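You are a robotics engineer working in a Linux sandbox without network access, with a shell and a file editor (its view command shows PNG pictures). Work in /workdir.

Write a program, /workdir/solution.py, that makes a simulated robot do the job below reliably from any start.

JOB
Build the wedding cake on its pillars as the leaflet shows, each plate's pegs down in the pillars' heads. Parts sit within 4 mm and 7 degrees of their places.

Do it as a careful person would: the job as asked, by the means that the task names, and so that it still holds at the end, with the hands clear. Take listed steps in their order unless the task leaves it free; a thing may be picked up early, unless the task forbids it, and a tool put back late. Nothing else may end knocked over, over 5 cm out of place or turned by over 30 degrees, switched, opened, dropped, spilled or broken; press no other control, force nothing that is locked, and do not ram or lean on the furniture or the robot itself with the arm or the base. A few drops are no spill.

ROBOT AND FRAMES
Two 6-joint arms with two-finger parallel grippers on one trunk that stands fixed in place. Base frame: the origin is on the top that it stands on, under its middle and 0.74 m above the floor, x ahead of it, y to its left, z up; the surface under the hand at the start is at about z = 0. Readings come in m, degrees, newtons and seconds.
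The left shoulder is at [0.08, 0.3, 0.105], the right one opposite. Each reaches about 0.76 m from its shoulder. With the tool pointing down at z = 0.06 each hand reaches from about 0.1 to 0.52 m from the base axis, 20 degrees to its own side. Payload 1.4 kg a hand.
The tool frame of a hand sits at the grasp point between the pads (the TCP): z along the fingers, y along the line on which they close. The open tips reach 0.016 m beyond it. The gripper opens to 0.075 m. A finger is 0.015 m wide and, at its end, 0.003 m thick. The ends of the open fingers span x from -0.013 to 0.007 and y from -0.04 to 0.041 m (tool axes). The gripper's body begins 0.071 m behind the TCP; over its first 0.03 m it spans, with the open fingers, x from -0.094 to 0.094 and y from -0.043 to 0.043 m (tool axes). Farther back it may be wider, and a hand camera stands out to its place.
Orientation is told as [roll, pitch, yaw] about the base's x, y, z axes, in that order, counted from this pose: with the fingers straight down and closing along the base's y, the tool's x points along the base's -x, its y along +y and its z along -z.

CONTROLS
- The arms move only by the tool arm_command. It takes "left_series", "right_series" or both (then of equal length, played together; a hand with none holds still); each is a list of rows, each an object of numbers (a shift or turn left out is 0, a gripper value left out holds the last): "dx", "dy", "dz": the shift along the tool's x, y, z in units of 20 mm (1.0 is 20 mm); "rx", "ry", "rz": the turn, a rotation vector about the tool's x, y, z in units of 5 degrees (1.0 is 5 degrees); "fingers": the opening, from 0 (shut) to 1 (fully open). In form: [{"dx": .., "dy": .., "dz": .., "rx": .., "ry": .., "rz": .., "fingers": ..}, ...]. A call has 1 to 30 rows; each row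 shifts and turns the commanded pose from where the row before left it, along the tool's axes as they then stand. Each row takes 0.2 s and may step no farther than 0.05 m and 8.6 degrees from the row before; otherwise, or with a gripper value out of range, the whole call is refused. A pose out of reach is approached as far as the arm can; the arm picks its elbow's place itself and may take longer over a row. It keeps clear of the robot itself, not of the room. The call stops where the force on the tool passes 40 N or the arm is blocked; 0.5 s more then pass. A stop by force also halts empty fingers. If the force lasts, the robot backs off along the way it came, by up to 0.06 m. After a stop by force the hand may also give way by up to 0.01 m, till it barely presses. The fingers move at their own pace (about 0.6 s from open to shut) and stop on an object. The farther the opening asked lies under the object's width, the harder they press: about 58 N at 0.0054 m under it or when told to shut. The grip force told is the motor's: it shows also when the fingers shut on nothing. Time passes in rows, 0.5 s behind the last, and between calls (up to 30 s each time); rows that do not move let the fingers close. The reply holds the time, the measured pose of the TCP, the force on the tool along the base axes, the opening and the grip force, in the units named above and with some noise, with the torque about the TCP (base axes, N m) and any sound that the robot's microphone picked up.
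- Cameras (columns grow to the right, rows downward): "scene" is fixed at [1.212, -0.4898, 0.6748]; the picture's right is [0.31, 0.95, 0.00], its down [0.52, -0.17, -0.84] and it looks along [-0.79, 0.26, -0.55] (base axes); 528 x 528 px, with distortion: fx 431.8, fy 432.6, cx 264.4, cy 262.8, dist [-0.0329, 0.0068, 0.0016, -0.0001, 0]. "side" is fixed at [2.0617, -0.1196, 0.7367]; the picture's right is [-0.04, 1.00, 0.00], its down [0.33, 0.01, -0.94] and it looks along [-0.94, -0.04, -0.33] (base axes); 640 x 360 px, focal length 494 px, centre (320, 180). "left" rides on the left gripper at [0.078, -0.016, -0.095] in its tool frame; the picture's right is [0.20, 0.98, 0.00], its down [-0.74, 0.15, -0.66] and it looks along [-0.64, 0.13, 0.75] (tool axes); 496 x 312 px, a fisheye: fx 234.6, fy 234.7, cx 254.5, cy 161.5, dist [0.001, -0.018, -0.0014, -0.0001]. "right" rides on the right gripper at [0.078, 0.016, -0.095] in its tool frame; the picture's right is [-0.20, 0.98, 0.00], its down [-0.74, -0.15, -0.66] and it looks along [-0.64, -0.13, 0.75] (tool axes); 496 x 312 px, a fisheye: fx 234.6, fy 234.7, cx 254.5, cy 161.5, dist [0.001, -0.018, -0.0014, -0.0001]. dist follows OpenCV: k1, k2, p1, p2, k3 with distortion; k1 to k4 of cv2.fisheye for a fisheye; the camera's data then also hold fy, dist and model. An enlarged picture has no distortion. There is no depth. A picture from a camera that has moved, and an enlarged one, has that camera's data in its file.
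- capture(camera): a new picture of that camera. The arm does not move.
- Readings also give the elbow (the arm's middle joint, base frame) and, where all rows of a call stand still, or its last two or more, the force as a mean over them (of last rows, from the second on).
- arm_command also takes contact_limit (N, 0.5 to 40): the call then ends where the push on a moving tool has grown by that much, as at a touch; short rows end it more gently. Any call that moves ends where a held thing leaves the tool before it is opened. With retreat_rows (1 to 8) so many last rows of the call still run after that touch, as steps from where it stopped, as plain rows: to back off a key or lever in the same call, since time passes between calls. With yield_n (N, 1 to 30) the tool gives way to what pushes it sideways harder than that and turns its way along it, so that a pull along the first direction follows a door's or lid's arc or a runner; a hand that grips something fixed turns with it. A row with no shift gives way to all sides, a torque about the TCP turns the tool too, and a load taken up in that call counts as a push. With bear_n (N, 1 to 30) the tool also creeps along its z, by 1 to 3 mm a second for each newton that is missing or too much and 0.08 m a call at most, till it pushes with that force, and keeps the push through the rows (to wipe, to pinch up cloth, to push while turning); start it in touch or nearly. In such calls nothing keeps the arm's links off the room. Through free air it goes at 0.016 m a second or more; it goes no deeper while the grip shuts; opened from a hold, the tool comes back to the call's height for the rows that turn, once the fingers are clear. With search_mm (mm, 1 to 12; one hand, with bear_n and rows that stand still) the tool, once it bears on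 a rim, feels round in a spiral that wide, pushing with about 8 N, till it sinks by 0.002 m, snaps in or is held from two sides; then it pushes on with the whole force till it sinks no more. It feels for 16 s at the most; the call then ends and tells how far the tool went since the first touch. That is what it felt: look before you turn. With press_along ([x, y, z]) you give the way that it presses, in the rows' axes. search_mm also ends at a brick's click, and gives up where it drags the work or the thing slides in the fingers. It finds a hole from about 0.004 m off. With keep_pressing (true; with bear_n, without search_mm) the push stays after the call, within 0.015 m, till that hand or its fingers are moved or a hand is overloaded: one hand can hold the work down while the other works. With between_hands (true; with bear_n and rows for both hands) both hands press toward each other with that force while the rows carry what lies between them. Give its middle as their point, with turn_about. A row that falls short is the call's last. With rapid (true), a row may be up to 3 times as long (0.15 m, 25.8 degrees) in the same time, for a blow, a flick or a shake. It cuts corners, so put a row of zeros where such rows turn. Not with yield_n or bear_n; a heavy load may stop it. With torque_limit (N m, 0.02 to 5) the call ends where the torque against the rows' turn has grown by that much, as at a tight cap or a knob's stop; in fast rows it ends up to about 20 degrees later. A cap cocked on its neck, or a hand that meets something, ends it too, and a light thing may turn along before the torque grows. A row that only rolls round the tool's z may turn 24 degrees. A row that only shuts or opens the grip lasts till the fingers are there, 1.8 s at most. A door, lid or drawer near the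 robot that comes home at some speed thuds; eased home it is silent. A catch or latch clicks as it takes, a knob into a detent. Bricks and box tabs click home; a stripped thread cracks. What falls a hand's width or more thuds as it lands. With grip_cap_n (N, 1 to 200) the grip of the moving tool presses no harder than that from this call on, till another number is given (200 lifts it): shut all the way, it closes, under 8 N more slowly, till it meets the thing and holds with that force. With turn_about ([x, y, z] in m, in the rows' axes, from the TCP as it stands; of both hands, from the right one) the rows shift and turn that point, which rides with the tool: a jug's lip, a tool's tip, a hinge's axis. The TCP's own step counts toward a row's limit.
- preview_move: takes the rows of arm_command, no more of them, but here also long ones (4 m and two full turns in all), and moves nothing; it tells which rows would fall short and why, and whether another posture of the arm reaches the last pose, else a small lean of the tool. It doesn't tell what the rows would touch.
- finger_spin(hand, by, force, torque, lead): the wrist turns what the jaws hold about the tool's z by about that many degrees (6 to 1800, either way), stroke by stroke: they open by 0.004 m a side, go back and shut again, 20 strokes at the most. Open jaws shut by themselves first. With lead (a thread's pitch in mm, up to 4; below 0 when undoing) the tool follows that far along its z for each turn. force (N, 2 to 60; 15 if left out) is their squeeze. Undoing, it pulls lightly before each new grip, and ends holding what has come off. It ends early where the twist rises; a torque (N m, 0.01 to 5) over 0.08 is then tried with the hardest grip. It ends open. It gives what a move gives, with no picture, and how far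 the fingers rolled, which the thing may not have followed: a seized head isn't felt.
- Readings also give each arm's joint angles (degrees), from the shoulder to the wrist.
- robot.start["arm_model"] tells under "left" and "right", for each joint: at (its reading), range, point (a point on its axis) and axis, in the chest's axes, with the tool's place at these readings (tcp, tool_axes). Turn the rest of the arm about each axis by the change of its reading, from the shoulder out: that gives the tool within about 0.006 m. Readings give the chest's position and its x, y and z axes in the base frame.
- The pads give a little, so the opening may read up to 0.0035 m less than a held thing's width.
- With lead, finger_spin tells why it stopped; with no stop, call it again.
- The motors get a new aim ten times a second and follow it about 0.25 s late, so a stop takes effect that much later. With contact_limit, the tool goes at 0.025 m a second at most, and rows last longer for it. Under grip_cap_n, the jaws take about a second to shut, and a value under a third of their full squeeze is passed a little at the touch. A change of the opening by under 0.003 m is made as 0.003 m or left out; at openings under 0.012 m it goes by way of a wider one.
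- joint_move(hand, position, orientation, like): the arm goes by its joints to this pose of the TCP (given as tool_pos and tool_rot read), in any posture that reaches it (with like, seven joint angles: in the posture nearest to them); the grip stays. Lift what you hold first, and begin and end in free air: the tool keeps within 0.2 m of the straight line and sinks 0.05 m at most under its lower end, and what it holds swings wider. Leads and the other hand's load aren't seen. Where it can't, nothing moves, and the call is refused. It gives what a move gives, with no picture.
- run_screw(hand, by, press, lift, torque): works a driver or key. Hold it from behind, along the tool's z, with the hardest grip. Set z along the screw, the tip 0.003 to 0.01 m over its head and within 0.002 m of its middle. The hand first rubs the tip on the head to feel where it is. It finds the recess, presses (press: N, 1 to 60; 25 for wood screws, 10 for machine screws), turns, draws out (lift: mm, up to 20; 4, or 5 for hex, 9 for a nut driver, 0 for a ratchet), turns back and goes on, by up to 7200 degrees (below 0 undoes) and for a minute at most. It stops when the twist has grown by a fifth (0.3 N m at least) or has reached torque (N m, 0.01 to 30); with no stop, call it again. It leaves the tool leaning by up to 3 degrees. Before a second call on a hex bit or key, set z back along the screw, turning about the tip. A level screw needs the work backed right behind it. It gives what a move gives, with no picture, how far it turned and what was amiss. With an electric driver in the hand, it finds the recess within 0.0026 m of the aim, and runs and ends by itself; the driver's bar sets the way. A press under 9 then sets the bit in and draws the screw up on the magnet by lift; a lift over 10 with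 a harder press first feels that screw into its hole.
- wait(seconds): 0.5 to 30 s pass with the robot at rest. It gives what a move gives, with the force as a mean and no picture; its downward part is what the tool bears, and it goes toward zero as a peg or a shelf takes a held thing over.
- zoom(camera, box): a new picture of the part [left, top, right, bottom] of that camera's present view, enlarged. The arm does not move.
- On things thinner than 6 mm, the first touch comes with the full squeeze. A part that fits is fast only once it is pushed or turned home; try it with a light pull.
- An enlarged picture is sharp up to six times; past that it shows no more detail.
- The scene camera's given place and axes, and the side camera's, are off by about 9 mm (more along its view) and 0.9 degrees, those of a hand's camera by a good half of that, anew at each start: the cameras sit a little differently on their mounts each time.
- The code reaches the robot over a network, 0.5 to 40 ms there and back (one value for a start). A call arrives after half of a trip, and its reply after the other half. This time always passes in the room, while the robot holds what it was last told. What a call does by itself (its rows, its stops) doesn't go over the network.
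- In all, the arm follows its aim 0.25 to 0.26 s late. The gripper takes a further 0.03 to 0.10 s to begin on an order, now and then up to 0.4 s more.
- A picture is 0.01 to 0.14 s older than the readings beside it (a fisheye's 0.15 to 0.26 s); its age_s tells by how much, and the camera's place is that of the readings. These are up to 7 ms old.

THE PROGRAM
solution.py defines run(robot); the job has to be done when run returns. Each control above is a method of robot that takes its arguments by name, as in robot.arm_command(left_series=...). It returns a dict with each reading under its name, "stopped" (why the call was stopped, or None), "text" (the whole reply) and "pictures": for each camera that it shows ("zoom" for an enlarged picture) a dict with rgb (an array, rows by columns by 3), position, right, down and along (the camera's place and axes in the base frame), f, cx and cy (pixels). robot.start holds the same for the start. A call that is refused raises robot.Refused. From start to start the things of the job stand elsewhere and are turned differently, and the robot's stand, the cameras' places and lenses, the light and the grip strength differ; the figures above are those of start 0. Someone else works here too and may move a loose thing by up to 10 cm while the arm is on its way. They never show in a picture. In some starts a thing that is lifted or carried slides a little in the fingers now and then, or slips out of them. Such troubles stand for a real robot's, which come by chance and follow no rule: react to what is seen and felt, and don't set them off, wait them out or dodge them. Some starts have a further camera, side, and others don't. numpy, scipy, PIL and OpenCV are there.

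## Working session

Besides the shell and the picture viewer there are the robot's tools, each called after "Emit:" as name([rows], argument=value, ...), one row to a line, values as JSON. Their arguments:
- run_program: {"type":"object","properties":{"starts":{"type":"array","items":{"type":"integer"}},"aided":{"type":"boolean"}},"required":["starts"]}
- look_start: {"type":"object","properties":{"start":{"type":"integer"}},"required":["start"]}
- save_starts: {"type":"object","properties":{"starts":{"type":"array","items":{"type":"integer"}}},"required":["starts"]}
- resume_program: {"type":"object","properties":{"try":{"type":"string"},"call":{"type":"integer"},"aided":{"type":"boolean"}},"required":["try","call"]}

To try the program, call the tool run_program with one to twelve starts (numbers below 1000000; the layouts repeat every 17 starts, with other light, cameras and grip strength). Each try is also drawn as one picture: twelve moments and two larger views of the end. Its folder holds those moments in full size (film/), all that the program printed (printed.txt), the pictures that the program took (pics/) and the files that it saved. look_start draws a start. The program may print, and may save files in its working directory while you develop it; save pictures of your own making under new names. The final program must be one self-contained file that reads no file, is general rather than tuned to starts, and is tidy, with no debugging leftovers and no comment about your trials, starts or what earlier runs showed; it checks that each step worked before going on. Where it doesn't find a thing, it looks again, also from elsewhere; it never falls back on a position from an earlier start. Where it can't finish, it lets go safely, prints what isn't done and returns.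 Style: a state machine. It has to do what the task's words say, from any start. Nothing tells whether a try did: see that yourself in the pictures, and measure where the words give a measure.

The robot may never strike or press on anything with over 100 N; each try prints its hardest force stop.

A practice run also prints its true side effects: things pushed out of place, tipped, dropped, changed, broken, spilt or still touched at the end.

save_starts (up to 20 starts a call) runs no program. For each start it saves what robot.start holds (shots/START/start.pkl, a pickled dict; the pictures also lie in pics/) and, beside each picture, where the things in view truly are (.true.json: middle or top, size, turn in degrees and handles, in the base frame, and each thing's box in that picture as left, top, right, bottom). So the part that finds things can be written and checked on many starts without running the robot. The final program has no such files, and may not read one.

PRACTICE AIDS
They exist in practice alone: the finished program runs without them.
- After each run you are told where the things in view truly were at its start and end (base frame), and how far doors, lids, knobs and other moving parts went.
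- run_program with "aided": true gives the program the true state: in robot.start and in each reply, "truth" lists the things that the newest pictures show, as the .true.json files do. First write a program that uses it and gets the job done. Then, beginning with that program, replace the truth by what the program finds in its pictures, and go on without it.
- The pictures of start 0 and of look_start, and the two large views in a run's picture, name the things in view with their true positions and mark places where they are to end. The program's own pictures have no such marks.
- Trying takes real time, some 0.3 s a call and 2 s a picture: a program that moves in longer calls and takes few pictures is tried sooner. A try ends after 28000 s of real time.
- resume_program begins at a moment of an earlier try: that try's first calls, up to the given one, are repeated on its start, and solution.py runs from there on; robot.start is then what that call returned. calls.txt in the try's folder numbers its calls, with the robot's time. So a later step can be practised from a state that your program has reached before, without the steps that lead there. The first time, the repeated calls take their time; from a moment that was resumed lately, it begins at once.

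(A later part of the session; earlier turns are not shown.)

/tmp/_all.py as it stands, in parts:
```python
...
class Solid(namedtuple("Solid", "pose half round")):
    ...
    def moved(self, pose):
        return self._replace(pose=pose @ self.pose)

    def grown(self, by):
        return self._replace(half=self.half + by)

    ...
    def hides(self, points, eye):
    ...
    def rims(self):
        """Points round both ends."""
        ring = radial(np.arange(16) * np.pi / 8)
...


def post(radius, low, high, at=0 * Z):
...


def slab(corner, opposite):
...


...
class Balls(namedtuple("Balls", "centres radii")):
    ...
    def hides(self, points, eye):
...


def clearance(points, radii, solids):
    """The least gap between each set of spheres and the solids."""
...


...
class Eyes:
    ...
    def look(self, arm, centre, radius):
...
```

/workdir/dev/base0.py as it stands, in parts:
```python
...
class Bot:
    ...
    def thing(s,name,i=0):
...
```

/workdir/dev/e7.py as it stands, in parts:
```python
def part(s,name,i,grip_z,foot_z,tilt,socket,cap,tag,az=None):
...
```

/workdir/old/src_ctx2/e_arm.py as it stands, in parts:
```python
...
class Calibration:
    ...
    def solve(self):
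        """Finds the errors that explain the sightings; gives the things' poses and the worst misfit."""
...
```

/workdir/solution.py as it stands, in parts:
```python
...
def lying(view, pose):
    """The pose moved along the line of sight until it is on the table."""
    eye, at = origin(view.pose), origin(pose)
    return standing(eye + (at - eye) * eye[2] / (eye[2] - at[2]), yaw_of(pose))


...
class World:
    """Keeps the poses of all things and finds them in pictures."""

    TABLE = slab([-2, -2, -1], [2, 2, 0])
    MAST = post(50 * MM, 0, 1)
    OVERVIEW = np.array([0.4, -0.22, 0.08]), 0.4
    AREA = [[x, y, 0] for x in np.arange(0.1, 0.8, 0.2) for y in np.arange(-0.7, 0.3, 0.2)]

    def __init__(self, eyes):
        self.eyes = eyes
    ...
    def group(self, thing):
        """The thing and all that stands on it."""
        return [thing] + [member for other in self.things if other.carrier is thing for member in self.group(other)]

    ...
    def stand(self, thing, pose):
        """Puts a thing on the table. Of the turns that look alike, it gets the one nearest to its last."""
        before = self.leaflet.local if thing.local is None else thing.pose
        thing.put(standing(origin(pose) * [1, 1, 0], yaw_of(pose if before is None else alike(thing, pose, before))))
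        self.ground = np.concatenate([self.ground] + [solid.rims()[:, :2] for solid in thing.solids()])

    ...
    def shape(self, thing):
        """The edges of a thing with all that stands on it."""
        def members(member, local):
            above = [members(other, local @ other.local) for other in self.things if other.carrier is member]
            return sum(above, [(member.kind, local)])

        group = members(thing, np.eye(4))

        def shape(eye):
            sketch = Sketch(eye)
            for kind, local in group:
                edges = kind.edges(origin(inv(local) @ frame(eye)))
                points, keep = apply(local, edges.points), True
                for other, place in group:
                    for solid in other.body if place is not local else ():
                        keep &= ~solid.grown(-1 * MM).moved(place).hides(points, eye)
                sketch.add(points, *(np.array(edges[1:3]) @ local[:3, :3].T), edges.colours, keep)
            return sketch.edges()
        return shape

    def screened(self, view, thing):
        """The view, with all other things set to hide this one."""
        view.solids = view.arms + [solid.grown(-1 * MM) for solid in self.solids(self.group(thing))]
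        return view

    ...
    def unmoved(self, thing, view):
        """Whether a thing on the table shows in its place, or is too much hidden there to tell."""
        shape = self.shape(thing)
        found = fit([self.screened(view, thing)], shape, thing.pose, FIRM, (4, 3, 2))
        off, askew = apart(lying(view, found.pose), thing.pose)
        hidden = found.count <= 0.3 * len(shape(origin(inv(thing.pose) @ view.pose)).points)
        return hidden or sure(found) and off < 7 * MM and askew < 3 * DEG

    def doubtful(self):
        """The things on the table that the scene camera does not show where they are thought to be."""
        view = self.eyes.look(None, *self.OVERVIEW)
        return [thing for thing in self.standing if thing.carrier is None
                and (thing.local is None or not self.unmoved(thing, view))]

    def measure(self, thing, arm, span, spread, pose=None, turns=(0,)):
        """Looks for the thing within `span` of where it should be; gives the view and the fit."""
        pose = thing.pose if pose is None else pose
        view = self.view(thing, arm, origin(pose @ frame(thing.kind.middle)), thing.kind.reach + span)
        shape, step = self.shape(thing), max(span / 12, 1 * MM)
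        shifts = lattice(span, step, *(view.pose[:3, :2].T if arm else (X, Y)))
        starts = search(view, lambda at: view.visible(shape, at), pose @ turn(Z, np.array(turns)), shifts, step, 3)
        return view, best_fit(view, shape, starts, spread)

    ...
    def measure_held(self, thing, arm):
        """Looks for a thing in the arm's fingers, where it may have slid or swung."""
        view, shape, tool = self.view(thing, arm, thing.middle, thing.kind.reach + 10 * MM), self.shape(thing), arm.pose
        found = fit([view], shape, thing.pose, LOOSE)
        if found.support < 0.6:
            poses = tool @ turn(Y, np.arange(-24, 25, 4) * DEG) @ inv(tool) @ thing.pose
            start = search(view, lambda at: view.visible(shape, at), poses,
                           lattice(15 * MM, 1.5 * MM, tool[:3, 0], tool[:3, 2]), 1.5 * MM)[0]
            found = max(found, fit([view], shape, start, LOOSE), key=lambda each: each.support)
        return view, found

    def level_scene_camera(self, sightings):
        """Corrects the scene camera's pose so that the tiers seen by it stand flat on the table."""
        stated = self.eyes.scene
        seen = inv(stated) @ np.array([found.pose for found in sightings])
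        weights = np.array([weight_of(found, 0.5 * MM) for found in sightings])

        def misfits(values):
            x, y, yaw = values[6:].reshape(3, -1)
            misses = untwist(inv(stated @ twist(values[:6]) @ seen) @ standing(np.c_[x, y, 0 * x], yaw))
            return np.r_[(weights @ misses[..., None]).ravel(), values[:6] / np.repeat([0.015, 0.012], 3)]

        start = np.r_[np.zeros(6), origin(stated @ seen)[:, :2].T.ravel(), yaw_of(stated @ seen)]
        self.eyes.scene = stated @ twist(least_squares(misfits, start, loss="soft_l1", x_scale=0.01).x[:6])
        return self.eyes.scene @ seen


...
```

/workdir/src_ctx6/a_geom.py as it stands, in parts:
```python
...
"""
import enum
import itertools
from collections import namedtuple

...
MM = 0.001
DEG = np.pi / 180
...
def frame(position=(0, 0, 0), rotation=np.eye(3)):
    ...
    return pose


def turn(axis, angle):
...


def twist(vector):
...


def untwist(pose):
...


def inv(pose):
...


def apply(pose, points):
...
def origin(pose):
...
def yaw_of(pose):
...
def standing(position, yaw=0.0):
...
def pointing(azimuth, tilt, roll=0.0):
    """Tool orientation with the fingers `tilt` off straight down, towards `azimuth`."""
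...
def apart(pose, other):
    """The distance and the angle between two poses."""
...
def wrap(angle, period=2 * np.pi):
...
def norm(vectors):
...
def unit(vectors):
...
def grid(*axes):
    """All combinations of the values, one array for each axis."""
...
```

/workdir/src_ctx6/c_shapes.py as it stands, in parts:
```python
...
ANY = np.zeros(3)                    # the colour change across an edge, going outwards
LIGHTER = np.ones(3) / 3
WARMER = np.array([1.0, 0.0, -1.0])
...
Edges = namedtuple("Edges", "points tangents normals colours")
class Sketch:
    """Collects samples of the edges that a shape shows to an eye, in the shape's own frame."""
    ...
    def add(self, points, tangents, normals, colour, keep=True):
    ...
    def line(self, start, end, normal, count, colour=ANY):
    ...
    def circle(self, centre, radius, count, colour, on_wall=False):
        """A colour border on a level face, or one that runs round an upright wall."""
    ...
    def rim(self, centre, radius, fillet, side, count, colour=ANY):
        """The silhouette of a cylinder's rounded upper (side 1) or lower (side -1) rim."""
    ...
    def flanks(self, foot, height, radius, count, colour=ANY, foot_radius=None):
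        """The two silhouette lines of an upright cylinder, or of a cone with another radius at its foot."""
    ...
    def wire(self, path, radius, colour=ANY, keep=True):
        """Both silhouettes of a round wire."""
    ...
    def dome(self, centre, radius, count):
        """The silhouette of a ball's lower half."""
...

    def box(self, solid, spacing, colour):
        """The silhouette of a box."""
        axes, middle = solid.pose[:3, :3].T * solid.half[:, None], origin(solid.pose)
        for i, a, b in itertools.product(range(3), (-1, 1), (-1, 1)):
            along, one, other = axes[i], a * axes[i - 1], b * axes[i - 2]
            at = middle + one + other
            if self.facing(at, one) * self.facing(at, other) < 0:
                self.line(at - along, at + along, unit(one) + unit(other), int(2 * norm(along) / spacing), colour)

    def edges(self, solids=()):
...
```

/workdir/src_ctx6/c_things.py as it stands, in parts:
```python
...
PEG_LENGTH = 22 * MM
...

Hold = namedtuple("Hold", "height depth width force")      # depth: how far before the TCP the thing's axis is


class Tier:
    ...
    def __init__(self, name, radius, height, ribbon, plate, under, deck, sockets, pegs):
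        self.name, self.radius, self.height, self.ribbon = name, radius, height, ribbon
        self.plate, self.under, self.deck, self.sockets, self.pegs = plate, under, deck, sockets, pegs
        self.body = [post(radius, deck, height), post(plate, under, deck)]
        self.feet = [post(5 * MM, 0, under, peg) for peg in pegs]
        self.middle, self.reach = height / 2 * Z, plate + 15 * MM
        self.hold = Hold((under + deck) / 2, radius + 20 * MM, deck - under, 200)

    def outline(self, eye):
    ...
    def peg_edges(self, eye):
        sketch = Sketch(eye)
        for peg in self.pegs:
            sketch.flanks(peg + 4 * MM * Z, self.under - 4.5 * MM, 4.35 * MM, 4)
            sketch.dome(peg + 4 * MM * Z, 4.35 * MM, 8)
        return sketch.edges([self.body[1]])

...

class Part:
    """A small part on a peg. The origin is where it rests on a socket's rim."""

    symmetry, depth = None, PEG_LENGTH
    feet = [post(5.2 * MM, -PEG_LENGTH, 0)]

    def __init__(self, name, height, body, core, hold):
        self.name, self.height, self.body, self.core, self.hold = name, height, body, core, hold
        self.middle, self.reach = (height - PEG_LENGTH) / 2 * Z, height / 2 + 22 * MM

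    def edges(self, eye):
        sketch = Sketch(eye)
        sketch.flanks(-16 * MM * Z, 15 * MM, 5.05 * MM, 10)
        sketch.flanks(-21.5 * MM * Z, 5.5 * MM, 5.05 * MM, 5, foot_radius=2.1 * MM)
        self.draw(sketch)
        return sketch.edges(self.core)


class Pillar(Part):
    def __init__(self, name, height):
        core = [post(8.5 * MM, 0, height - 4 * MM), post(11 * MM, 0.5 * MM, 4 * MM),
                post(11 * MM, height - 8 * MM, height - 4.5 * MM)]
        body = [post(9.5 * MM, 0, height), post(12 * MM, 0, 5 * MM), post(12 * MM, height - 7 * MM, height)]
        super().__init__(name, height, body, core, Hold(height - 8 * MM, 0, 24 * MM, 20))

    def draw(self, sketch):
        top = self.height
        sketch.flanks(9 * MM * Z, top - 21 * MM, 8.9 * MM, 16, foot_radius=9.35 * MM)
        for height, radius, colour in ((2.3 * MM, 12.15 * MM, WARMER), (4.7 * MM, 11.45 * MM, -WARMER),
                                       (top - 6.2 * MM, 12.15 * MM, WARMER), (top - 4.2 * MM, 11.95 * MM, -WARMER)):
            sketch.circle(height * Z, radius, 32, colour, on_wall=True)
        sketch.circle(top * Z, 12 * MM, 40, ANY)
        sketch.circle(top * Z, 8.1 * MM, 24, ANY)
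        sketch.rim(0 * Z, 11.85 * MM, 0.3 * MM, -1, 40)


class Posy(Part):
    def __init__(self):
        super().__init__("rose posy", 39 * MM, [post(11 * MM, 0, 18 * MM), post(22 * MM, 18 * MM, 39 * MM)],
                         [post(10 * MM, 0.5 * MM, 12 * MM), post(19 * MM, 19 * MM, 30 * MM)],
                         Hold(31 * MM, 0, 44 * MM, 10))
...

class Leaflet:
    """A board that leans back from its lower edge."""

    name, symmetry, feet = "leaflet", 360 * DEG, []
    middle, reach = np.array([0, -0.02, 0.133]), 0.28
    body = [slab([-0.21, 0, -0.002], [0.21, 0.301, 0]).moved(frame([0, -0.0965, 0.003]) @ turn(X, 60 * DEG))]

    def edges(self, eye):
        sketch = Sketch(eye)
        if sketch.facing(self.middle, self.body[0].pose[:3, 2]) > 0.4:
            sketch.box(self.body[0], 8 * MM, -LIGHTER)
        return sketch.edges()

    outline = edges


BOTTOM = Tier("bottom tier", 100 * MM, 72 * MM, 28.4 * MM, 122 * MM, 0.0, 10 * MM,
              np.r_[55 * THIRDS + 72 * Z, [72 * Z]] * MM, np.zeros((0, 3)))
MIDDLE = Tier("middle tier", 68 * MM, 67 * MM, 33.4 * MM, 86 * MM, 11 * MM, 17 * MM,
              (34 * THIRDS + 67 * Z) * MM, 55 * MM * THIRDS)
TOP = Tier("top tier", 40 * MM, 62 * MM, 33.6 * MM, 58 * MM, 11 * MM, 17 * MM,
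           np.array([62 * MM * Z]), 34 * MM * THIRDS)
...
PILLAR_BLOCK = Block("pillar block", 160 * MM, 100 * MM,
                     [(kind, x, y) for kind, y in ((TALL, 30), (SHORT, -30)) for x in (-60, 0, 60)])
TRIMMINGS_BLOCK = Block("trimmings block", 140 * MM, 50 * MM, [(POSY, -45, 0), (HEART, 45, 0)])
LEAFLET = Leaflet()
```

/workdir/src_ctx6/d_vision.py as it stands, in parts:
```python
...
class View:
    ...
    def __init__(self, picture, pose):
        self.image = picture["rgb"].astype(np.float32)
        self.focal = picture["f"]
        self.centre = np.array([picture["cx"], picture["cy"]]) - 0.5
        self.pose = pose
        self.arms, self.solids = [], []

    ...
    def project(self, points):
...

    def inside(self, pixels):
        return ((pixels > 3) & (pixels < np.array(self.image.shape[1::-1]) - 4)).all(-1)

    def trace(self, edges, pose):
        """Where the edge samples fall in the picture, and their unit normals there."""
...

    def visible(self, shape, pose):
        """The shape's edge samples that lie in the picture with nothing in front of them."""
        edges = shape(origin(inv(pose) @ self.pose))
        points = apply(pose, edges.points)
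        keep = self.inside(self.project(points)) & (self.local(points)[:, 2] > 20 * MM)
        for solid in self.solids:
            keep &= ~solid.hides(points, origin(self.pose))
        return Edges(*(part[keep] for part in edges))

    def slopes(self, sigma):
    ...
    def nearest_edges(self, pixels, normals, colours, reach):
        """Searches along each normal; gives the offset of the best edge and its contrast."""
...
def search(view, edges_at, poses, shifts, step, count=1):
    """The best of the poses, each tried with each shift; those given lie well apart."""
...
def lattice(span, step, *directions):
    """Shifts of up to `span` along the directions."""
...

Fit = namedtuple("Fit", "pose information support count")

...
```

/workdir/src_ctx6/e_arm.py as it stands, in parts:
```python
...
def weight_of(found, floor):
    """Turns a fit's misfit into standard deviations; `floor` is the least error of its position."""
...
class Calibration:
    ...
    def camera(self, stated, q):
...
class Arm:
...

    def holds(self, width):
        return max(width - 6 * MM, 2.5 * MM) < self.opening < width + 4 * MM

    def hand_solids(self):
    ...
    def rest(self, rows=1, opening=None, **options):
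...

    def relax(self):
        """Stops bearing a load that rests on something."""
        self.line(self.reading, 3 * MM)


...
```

```bash
cd /workdir; python3 - <<'E'
import re
def sub(f,a,b,n=1):
    s=open('src/'+f).read();assert s.count(a)>=1,(f,a);assert n==0 or s.count(a)==n,(f,a,s.count(a));open('src/'+f,'w').write(s.replace(a,b))
sub('a_geom.py','import enum\nimport itertools\n','import contextlib\nimport enum\nimport itertools\n')
# shapes
sub('c_shapes.py','''    def box(self, solid, spacing, colour):
        """The silhouette of a box."""
''','''    def box(self, solid, spacing, colour, creases=False):
        """The silhouette of a box, and if wanted the edges between the faces that it shows."""
''')
sub('c_shapes.py','''            if self.facing(at, one) * self.facing(at, other) < 0:
                self.line(at - along, at + along, unit(one) + unit(other), int(2 * norm(along) / spacing), colour)
''','''            less, more = sorted([self.facing(at, unit(one)), self.facing(at, unit(other))])
            if less < 0 < more or creases and less > 0.15:
                self.line(at - along, at + along, unit(one) + unit(other), int(2 * norm(along) / spacing),
                          colour if less < 0 else ANY)
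''')
# things
sub('c_things.py','''Hold = namedtuple("Hold", "height depth width force")      # depth: how far before the TCP the thing's axis is
''','''
class Hold(namedtuple("Hold", "height depth width opening force headings tilts spins",
                      defaults=([0.0], np.arange(20, 71, 10) * DEG, np.arange(0, 360, 10) * DEG))):
    """A way to grip a thing at a height on its axis, which comes to lie `depth` before the TCP.
    The spins are turns about that axis after which the thing ends up the same in the fingers."""

    def grip(self, heading, tilt, roll=0.0):
        """The tool's pose in the thing's frame."""
        return frame(self.height * Z) @ pointing(heading, tilt, roll) @ frame(-self.depth * Z)


STEEP = np.arange(50, 81, 5) * DEG      # the tilts of a fingertip grip, which takes a lying part off the table
''')
sub('c_things.py','''        self.hold = Hold((under + deck) / 2, radius + 20 * MM, deck - under, 200)
''','''        self.hold = Hold((under + deck) / 2, radius + 18.5 * MM, deck - under, 24 * MM, 200)
        self.likeness = self.symmetry if len(sockets) > 1 else self.symmetry / 2    # as seen from above
''')
sub('c_things.py','''self.under - 4.5 * MM, 4.35 * MM, 4)
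            sketch.dome(peg + 4 * MM * Z, 4.35 * MM, 8)''','''self.under - 4.5 * MM, 4.35 * MM, 6)
            sketch.dome(peg + 4 * MM * Z, 4.35 * MM, 12)''')
s=open('src/c_things.py').read()
a=s.index('class Part:');b=s.index('class Leaflet:')
s=s[:a]+'''class Part:
    """A small part on a peg. The origin is where it rests on a socket's rim."""

    symmetry, depth = None, PEG_LENGTH
    feet = [post(5.2 * MM, -PEG_LENGTH, 0)]

    def __init__(self, name, height, body, core, holds, lean, rise):
        """A fallen part lies with its axis `lean` off the upright and its middle `rise` above the ground."""
        self.name, self.height, self.body, self.core, self.holds = name, height, body, core, holds
        self.middle, self.reach = (height - PEG_LENGTH) / 2 * Z, height / 2 + 22 * MM
        self.fallen = frame(rise * Z) @ turn(X, lean) @ frame(-self.middle)

    def edges(self, eye):
        sketch = Sketch(eye)
        sketch.flanks(-16 * MM * Z, 15 * MM, 5.05 * MM, 10)
        sketch.flanks(-21.5 * MM * Z, 5.5 * MM, 5.05 * MM, 5, foot_radius=2.1 * MM)
        self.draw(sketch)
        return sketch.edges(self.core)

    outline = edges


class Pillar(Part):
    def __init__(self, name, height):
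        core = [post(8.5 * MM, 0, height - 4 * MM), post(11 * MM, 0.5 * MM, 4 * MM),
                post(11 * MM, height - 8 * MM, height - 4.5 * MM)]
        body = [post(9.5 * MM, 0, height), post(12 * MM, 0, 5 * MM), post(12 * MM, height - 7 * MM, height)]
        holds = [Hold(height - 8 * MM, 0, 24 * MM, 38 * MM, 20),
                 Hold(height - 5 * MM, 8 * MM, 24 * MM, 38 * MM, 30, tilts=STEEP)]
        super().__init__(name, height, body, core, holds, 90 * DEG, 12 * MM)

    def draw(self, sketch):
        top = self.height
        sketch.flanks(9 * MM * Z, top - 21 * MM, 8.9 * MM, 16, foot_radius=9.35 * MM)
        for height, radius, colour in ((2.3 * MM, 12.15 * MM, WARMER), (4.7 * MM, 11.45 * MM, -WARMER),
                                       (top - 6.2 * MM, 12.15 * MM, WARMER), (top - 4.2 * MM, 11.95 * MM, -WARMER)):
            sketch.circle(height * Z, radius, 32, colour, on_wall=True)
        sketch.circle(top * Z, 12 * MM, 40, ANY)
        sketch.circle(top * Z, 8.1 * MM, 24, ANY)
        sketch.rim(0 * Z, 11.85 * MM, 0.3 * MM, -1, 40)


class Posy(Part):
    def __init__(self):
        body = [post(11 * MM, 0, 18 * MM), post(22 * MM, 18 * MM, 39 * MM)]
        core = [post(10 * MM, 0.5 * MM, 12 * MM), post(19 * MM, 19 * MM, 30 * MM)]
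        holds = [Hold(31 * MM, 0, 44 * MM, 58 * MM, 10), Hold(31 * MM, 4 * MM, 44 * MM, 58 * MM, 10, tilts=STEEP)]
        super().__init__("rose posy", 39 * MM, body, core, holds, 68 * DEG, 13 * MM)

    def draw(self, sketch):
        sketch.flanks(1 * MM * Z, 9 * MM, 11 * MM, 8)
        sketch.rim(0 * Z, 11 * MM, 0.4 * MM, -1, 48)


class Heart(Part):
    """It is held by the faces of its wire, which turn it to lie flat between the fingers, or else by its foot."""

    symmetry = 180 * DEG

    def __init__(self):
        body = [post(11 * MM, 0, 12 * MM), slab(np.array([-25, -2.5, 24]) * MM, np.array([25, 2.5, 55]) * MM)]
        holds = [Hold(36 * MM, 0, 5 * MM, 44 * MM, 20, np.radians([0, 180]), spins=np.arange(-20, 21, 5) * DEG),
                 Hold(6 * MM, 8 * MM, 22 * MM, 36 * MM, 30, np.radians([75, 90, 105, 255, 270, 285]), STEEP[2:], np.zeros(1))]
        super().__init__("heart topper", 55 * MM, body, [post(10 * MM, 0.5 * MM, 11 * MM)], holds, 90 * DEG, 11 * MM)

    def draw(self, sketch):
        sketch.flanks(1 * MM * Z, 9 * MM, 11 * MM, 8)
        sketch.rim(0 * Z, 11 * MM, 0.3 * MM, -1, 48)
        sketch.rim(12 * MM * Z, 11 * MM, 1.5 * MM, 1, 48)
        t = np.linspace(0.35, np.pi - 0.55, 19)
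        height = 34.8 + 1.39 * (13 * np.cos(t) - 5 * np.cos(2 * t) - 2 * np.cos(3 * t) - np.cos(4 * t))
        for side in (-1, 1):
            sketch.wire(np.c_[side * 22.6 * np.sin(t) ** 3, 0 * t, height] * MM, 2.4 * MM)


class Block:
    """A wooden block with holes that the parts stand in."""

    likeness, height, feet = 360 * DEG, 31 * MM, []

    def __init__(self, name, length, width, parts):
        self.name, self.parts = name, [kind for kind, _, _ in parts]
        self.sockets = np.array([[x * MM, y * MM, self.height] for _, x, y in parts])
        self.body = [slab([-length / 2, -width / 2, 0], [length / 2, width / 2, self.height])]
        self.middle, self.reach = 35 * MM * Z, np.hypot(length, width) / 2 + 15 * MM

    def outline(self, eye):
        sketch = Sketch(eye)
        sketch.box(self.body[0], 3 * MM, -WARMER)
        return sketch.edges()

    def edges(self, eye):
        sketch = Sketch(eye)
        sketch.box(self.body[0], 3 * MM, -WARMER, creases=True)
        for socket in self.sockets:
            sketch.circle(socket, 6.2 * MM, 14, LIGHTER)
        return sketch.edges()


'''+s[b:]
s=s.replace('''    name, symmetry, feet = "leaflet", 360 * DEG, []''','''    name, likeness, feet, sockets = "leaflet", 360 * DEG, [], []''')
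open('src/c_things.py','w').write(s)
# vision
sub('d_vision.py','''        self.focal = picture["f"]
''','''        self.blank = cv2.erode(self.image.mean(2), np.ones((9, 9), np.uint8)) > 245      # overexposed all round
        self.focal = picture["f"]
''')
sub('d_vision.py','''    def visible(self, shape, pose):
        """The shape's edge samples that lie in the picture with nothing in front of them."""
        edges = shape(origin(inv(pose) @ self.pose))
        points = apply(pose, edges.points)
        keep = self.inside(self.project(points)) & (self.local(points)[:, 2] > 20 * MM)
        for solid in self.solids:
            keep &= ~solid.hides(points, origin(self.pose))
        return Edges(*(part[keep] for part in edges))
''','''    def shows(self, points):
        """Which points lie in the picture with nothing in front of them."""
        pixels = self.project(points)
        shown = ((pixels > 3) & (pixels < np.array(self.image.shape[1::-1]) - 4)).all(1)
        shown &= self.local(points)[:, 2] > 20 * MM
        shown[shown] = ~self.blank[tuple(pixels[shown, ::-1].round().astype(int).T)]
        for solid in self.solids:
            shown &= ~solid.hides(points, origin(self.pose))
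        return shown

    def facing(self, shape, pose):
        """The edge samples that a shape turns to the camera."""
        return shape(origin(inv(pose) @ self.pose))

    def visible(self, shape, pose):
        edges = self.facing(shape, pose)
        shown = self.shows(apply(pose, edges.points))
        return Edges(*(part[shown] for part in edges))
''')
sub('d_vision.py','''    def inside(self, pixels):
        return ((pixels > 3) & (pixels < np.array(self.image.shape[1::-1]) - 4)).all(-1)

''','')
s=open('src/d_vision.py').read()
a=s.index('Fit = namedtuple')
s=s[:a]+'''class Fit(namedtuple("Fit", "pose information support count shown")):
    """`count` edge samples of a shape were in view, the share `shown` of all; the share `support` of them was found."""

    def sure(self, support=0.45):
        return self.support > support and self.count > 12

    @property
    def merit(self):
        return self.support * min(self.shown / 0.6, self.count / 40, 1)


def fit(view, shape, pose, spread, reaches=(16, 10, 6, 4, 3, 2)):
    """Draws the shape onto the edges in the view; `spread` tells how far each freedom of its frame may stray."""
    prior, stiffness = pose, np.diag(np.asarray(spread, float) ** -2)
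    for reach in reaches:
        edges = view.visible(shape, pose)
        if not len(edges.points):
            return Fit(pose, 0 * stiffness, 0, 0, 0)
        pixels, normals = view.trace(edges, pose)
        offset, strength = view.nearest_edges(pixels, normals, edges.colours, reach)
        local = view.local(apply(pose, edges.points))
        push = np.c_[normals, -(normals * local[:, :2]).sum(1) / local[:, 2]] * view.focal / local[:, 2:]
        push = push @ (inv(pose) @ view.pose)[:3, :3].T
        slope, offset = np.c_[np.cross(edges.points, push), push][strength > 2], offset[strength > 2]
        strayed, step = untwist(inv(prior) @ pose), np.zeros(6)
        for scale in np.geomspace(reach / 2, reach / 5, 5):
            weight = 1 / (1 + ((offset - slope @ step) / scale) ** 2) / (reach / 2) ** 2
            information = slope.T @ (weight[:, None] * slope)
            step = np.linalg.solve(information + stiffness, slope.T @ (weight * offset) - stiffness @ strayed)
        pose = pose @ twist(step)
    count = len(edges.points)
    return Fit(pose, information, (np.abs(offset - slope @ step) < 0.8).sum() / count, count,
               count / max(len(view.facing(shape, pose).points), count))


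def best_fit(view, shape, starts, spread):
    """Fits from one start after another until the match is good."""
    fits = []
    for start in starts:
        fits.append(fit(view, shape, start, spread))
        if fits[-1].support < 0.65:
            fits.append(fit(view, shape, fits[-1].pose, spread, (28, 20, 14, 10, 6, 4, 3, 2)))
        if fits[-1].support > 0.65:
            break
    return max(fits, key=lambda found: found.support)
'''
open('src/d_vision.py','w').write(s)
# arm
sub('e_arm.py','''    def holds(self, width):
        return max(width - 6 * MM, 2.5 * MM) < self.opening < width + 4 * MM
''','''    def holds(self, width=None):
        """Whether the shut fingers have met something, of this width if one is given."""
        return self.opening > 1 * MM and (width is None or -6 * MM < self.opening - width < 4 * MM)
''')
sub('e_arm.py','''    def relax(self):''','''    def open(self, more=0.0):
        """Opens the fingers as wide as they were before the grip."""
        self.rest(3, opening=self.wide + more)

    def relax(self):''')
E
cat > src/g_world.py <<'E'


# ---------------------------------------------------------------- what is where

class Thing:
    """A thing of the job. It rests by itself or goes along with its carrier, a thing or an arm."""

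    def __init__(self, kind, carrier=None, local=None):
        self.kind, self.carrier, self.local = kind, carrier, local
        self.lost_at = None

    @property
    def pose(self):
        return self.local if self.carrier is None else self.carrier.pose @ self.local

    @property
    def middle(self):
        return origin(self.pose @ frame(self.kind.middle))

    @property
    def root(self):
        return self.carrier.root if isinstance(self.carrier, Thing) else self

    @property
    def lost(self):
        return self.lost_at is not None

    def put(self, pose, carrier=None):
        self.carrier, self.local = carrier, pose if carrier is None else inv(carrier.pose) @ pose
        self.lost_at = None

    def lose(self):
        self.lost_at, self.carrier, self.local = self.middle, None, None

    def solids(self):
        pose = self.pose
        return [solid.moved(pose) for solid in self.kind.body]


def grounded(view, pose):
    """The pose moved along the line of sight until it is on the table."""
    eye, at = origin(view.pose), origin(pose)
    return standing(eye + (at - eye) * eye[2] / (eye[2] - at[2]), yaw_of(pose))


def alike(pose, other, period):
    """The pose turned about its axis by whole periods, so as to be turned most like the other."""
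    askew = yaw_of(other) - yaw_of(pose)
    return pose @ turn(Z, askew - wrap(askew, period))


FIRM = [0.005, 0.005, 0.1, 0.01, 0.01, 0.002]       # how far a fit may stray: for a thing that stands,
UPRIGHT = [0.01, 0.01, 0.1, 0.01, 0.01, 0.005]      # ... as a hand's camera sees it,
SEATED = [0.03, 0.03, 0.05, 0.003, 0.003, 0.003]    # for one that should sit in its place,
LOOSE = [0.05, 0.05, 0.1, 0.02, 0.02, 0.02]         # where its level is in doubt,
FALLEN = [0.2, 0.2, 0.2, 0.006, 0.006, 0.006]       # and where it may lie in any way


class World:
    """Keeps the poses of all things and finds them in pictures."""

    TABLE = slab([-2, -2, -1], [2, 2, 0])
    MAST = post(50 * MM, 0, 1)
    OVERVIEW = np.array([0.4, -0.22, 0.08]), 0.4
    AREA = grid(np.arange(0.1, 0.8, 0.2), np.arange(-0.7, 0.3, 0.2), [0]).T

    def __init__(self, eyes):
        self.eyes = eyes
        self.leaflet = Thing(LEAFLET)
        self.tiers = [Thing(kind) for kind in (BOTTOM, MIDDLE, TOP)]
        blocks = [Thing(kind) for kind in (PILLAR_BLOCK, TRIMMINGS_BLOCK)]
        self.parts = [Thing(kind, block, frame(at)) for block in blocks
                      for kind, at in zip(block.kind.parts, block.kind.sockets)]
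        self.standing = [self.leaflet] + self.tiers + blocks
        self.things = self.standing + self.parts
        self.ground = np.zeros((0, 2))      # points that things have stood on

    def known(self):
        return [thing for thing in self.things if thing.root.local is not None]

    def group(self, thing):
        """The thing and all that stands on it."""
        return [thing] + [member for other in self.things if other.carrier is thing for member in self.group(other)]

    def solids(self, without=()):
        return [solid for thing in self.known() if thing not in without for solid in thing.solids()]

    def stand(self, thing, pose):
        """Puts a thing on the table. Of the turns that look alike, it gets the one nearest to its
        last, or at first to that of the bottom tier, whose front is taken from the leaflet."""
        models = [other.pose for other in (thing, self.tiers[0], self.leaflet) if other.local is not None]
        thing.put(standing(origin(pose) * [1, 1, 0], yaw_of(alike(pose, [*models, pose][0], thing.kind.likeness))))
        self.ground = np.concatenate([self.ground] + [solid.rims()[:, :2] for solid in thing.solids()])

    def on_table(self, points, margin=0.0):
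        hull = ConvexHull(self.ground).equations
        return (points[..., :2] @ hull[:, :2].T + hull[:, 2]).max((-1, -2)) < margin

    def shape(self, thing):
        """The edges of a thing with all that stands on it."""
        def members(member, local):
            above = [members(other, local @ other.local) for other in self.things if other.carrier is member]
            return sum(above, [(member.kind, local)])

        group = members(thing, np.eye(4))

        def shape(eye):
            sketch = Sketch(eye)
            for kind, local in group:
                edges = kind.edges(origin(inv(local) @ frame(eye)))
                points, keep = apply(local, edges.points), True
                for other, place in group:
                    for solid in other.body if place is not local else ():
                        keep &= ~solid.grown(-1 * MM).moved(place).hides(points, eye)
                sketch.add(points, *(np.array(edges[1:3]) @ local[:3, :3].T), edges.colours, keep)
            return sketch.edges()
        return shape

    def screened(self, view, thing):
        """The view, with all other things set to hide this one."""
        view.solids = view.arms + [solid.grown(-1 * MM) for solid in self.solids(self.group(thing))]
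        return view

    def view(self, thing, arm, centre, radius):
        return self.screened(self.eyes.look(arm, centre, radius), thing)

    def unmoved(self, thing, view):
        """Whether a thing on the table shows in its place, or is too much hidden there to tell."""
        found = fit(self.screened(view, thing), self.shape(thing), thing.pose, FIRM, (4, 3, 2))
        off, askew = apart(grounded(view, found.pose), thing.pose)
        return found.shown <= 0.3 or found.sure() and off < 7 * MM and askew < 3 * DEG

    def doubtful(self):
        """The things on the table that the scene camera does not show where they are thought to be."""
        view = self.eyes.look(None, *self.OVERVIEW)
        return [thing for thing in self.standing if thing.carrier is None and not thing.lost
                and (thing.local is None or not self.unmoved(thing, view))]

    def measure(self, thing, arm, span, spread, pose=None, turns=(0,), focus=None):
        """Looks for the thing within `span` of where it should be; gives the view and the fit."""
        pose = thing.pose if pose is None else pose
        centre, radius = focus or (origin(pose @ frame(thing.kind.middle)), thing.kind.reach)
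        view, shape, step = self.view(thing, arm, centre, radius + span), self.shape(thing), max(span / 12, 1 * MM)
        shifts = lattice(span, step, *(view.pose[:3, :2].T if arm else (X, Y)))
        starts = search(view, lambda at: view.visible(shape, at), pose @ turn(Z, np.array(turns)), shifts, step, 3)
        return view, best_fit(view, shape, starts, spread)

    def best_match(self, thing, arm, span, spread, starts):
        """Measures a thing from one start, a pose and its turns, after another until the match is good."""
        results, others = [], [self.MAST] + self.solids(self.group(thing))
        for pose, turns in starts:
            view, found = self.measure(thing, arm, span, spread, pose, turns)
            place = found.pose if isinstance(thing.kind, Part) else grounded(view, found.pose)
            core = thing.kind.body[0].grown(-8 * MM).moved(place)
            overlaps = clearance(np.r_[core.rims(), [origin(core.pose)]], 0, others) < -2 * MM
            results.append((view, found._replace(support=0) if overlaps else found))
            if results[-1][1].merit > 0.7:
                break
        return max(results, key=lambda result: result[1].merit)

    def find(self, thing, arm=None, near=None):
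        """Searches all the table for a thing that stands, or a part of it; gives the view and the fit."""
        kind, step = thing.kind, min(thing.kind.reach / 10, 20 * MM)
        centre, radius = self.OVERVIEW if near is None else (near, 0.1)
        view = self.view(thing, arm, centre, radius + kind.reach)
        if isinstance(kind, Tier):
            yaws, turns = [0], np.arange(-60, 60, 4) * DEG
        else:
            yaws, turns = np.arange(0, 360, 15) * DEG, np.add.outer((0, 180), range(-12, 13, 3)).ravel() * DEG
        poses = [standing(at, yaw) for at in (self.AREA if near is None else [near * [1, 1, 0]]) for yaw in yaws]
        places = search(view, lambda at: view.facing(kind.outline, at), np.array(poses), lattice(0.1, step, X, Y), step, 6)
        return self.best_match(thing, arm, 2 * step, LOOSE, [(place, turns) for place in places])

    def hunt(self, part, arm, near):
        """Searches round a point for a part that has fallen over or into some hole; gives the fit."""
        near, step, solids = near * [1, 1, 0], 4 * MM, [self.TABLE] + self.solids()
        view = self.view(part, arm, near + 30 * MM * Z, 0.14)
        bases = [thing for thing in self.known() if thing in self.standing[1:] and thing.root.carrier is None]
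        levels = {0} | {round(solid.rims()[:, 2].max(), 3) for thing in bases for solid in thing.solids()}
        shifts = np.concatenate([lattice(0.12, step, X, Y) + level * Z for level in levels])
        shifts = shifts[np.abs(clearance((near + shifts)[:, None], 0, solids)) < 2 * MM]
        shifts = shifts[view.shows(near + shifts + 12 * MM * Z)]
        holes = [thing.pose @ frame(socket) for thing in bases for socket in thing.kind.sockets]
        starts = [(hole, np.arange(0, 180, 15) * DEG if part.kind.symmetry else (0,)) for hole in holes
                  if norm(origin(hole)[:2] - near[:2]) < 50 * MM and clearance(origin(hole)[None] + 8 * MM * Z, 0, solids) > 0]
        poses = standing(near, np.arange(0, 360, 15) * DEG) @ part.kind.fallen
        places = search(view, lambda at: view.facing(part.kind.outline, at), poses, np.r_[[0 * Z], shifts], step, 4)
        return self.best_match(part, arm, 2 * step, FALLEN, starts + [(place, (0,)) for place in places])[1]

    def measure_held(self, thing, arm):
        """Looks for a thing in the arm's fingers, where it may have slid or swung."""
        view, shape, tool = self.view(thing, arm, thing.middle, thing.kind.reach + 10 * MM), self.shape(thing), arm.pose
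        spread = np.multiply(LOOSE, [1, 1, 1 if isinstance(thing.kind, Tier) else 0.02, 1, 1, 1])
        found = fit(view, shape, thing.pose, spread)
        if found.support < 0.6:
            poses = tool @ turn(Y, np.arange(-40, 41, 4) * DEG) @ inv(tool) @ thing.pose
            start = search(view, lambda at: view.visible(shape, at), poses,
                           lattice(15 * MM, 1.5 * MM, tool[:3, 0], tool[:3, 2]), 1.5 * MM)[0]
            found = max(found, fit(view, shape, start, spread), key=lambda each: each.support)
        return view, found

    @staticmethod
    def by_pegs(view, thing, pose):
        """Of the turns in which a tier looks the same from above, the one that suits its pegs."""
        if not isinstance(thing.kind, Tier) or thing.kind.likeness == thing.kind.symmetry:
            return pose
        turned = pose @ turn(Z, thing.kind.likeness)
        kept, other = (fit(view, thing.kind.peg_edges, each, np.multiply(SEATED, 0.2), (4, 3, 2)) for each in (pose, turned))
        return turned if other.sure() and other.support > kept.support + 0.2 else pose

    def level_scene_camera(self, sightings):
        """Corrects the scene camera's pose so that the tiers seen by it stand flat on the table."""
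        stated = self.eyes.scene
        seen = inv(stated) @ np.array([found.pose for found in sightings])
        weights = np.array([weight_of(found, 0.5 * MM) for found in sightings])

        def misfits(values):
            x, y, yaw = values[6:].reshape(3, -1)
            misses = untwist(inv(stated @ twist(values[:6]) @ seen) @ standing(np.c_[x, y, 0 * x], yaw))
            return np.r_[(weights @ misses[..., None]).ravel(), values[:6] / np.repeat([0.015, 0.012], 3)]

        start = np.r_[np.zeros(6), origin(stated @ seen)[:, :2].T.ravel(), yaw_of(stated @ seen)]
        self.eyes.scene = stated @ twist(least_squares(misfits, start, loss="soft_l1", x_scale=0.01).x[:6])
        return self.eyes.scene @ seen
E
```

```text
(no output)
```

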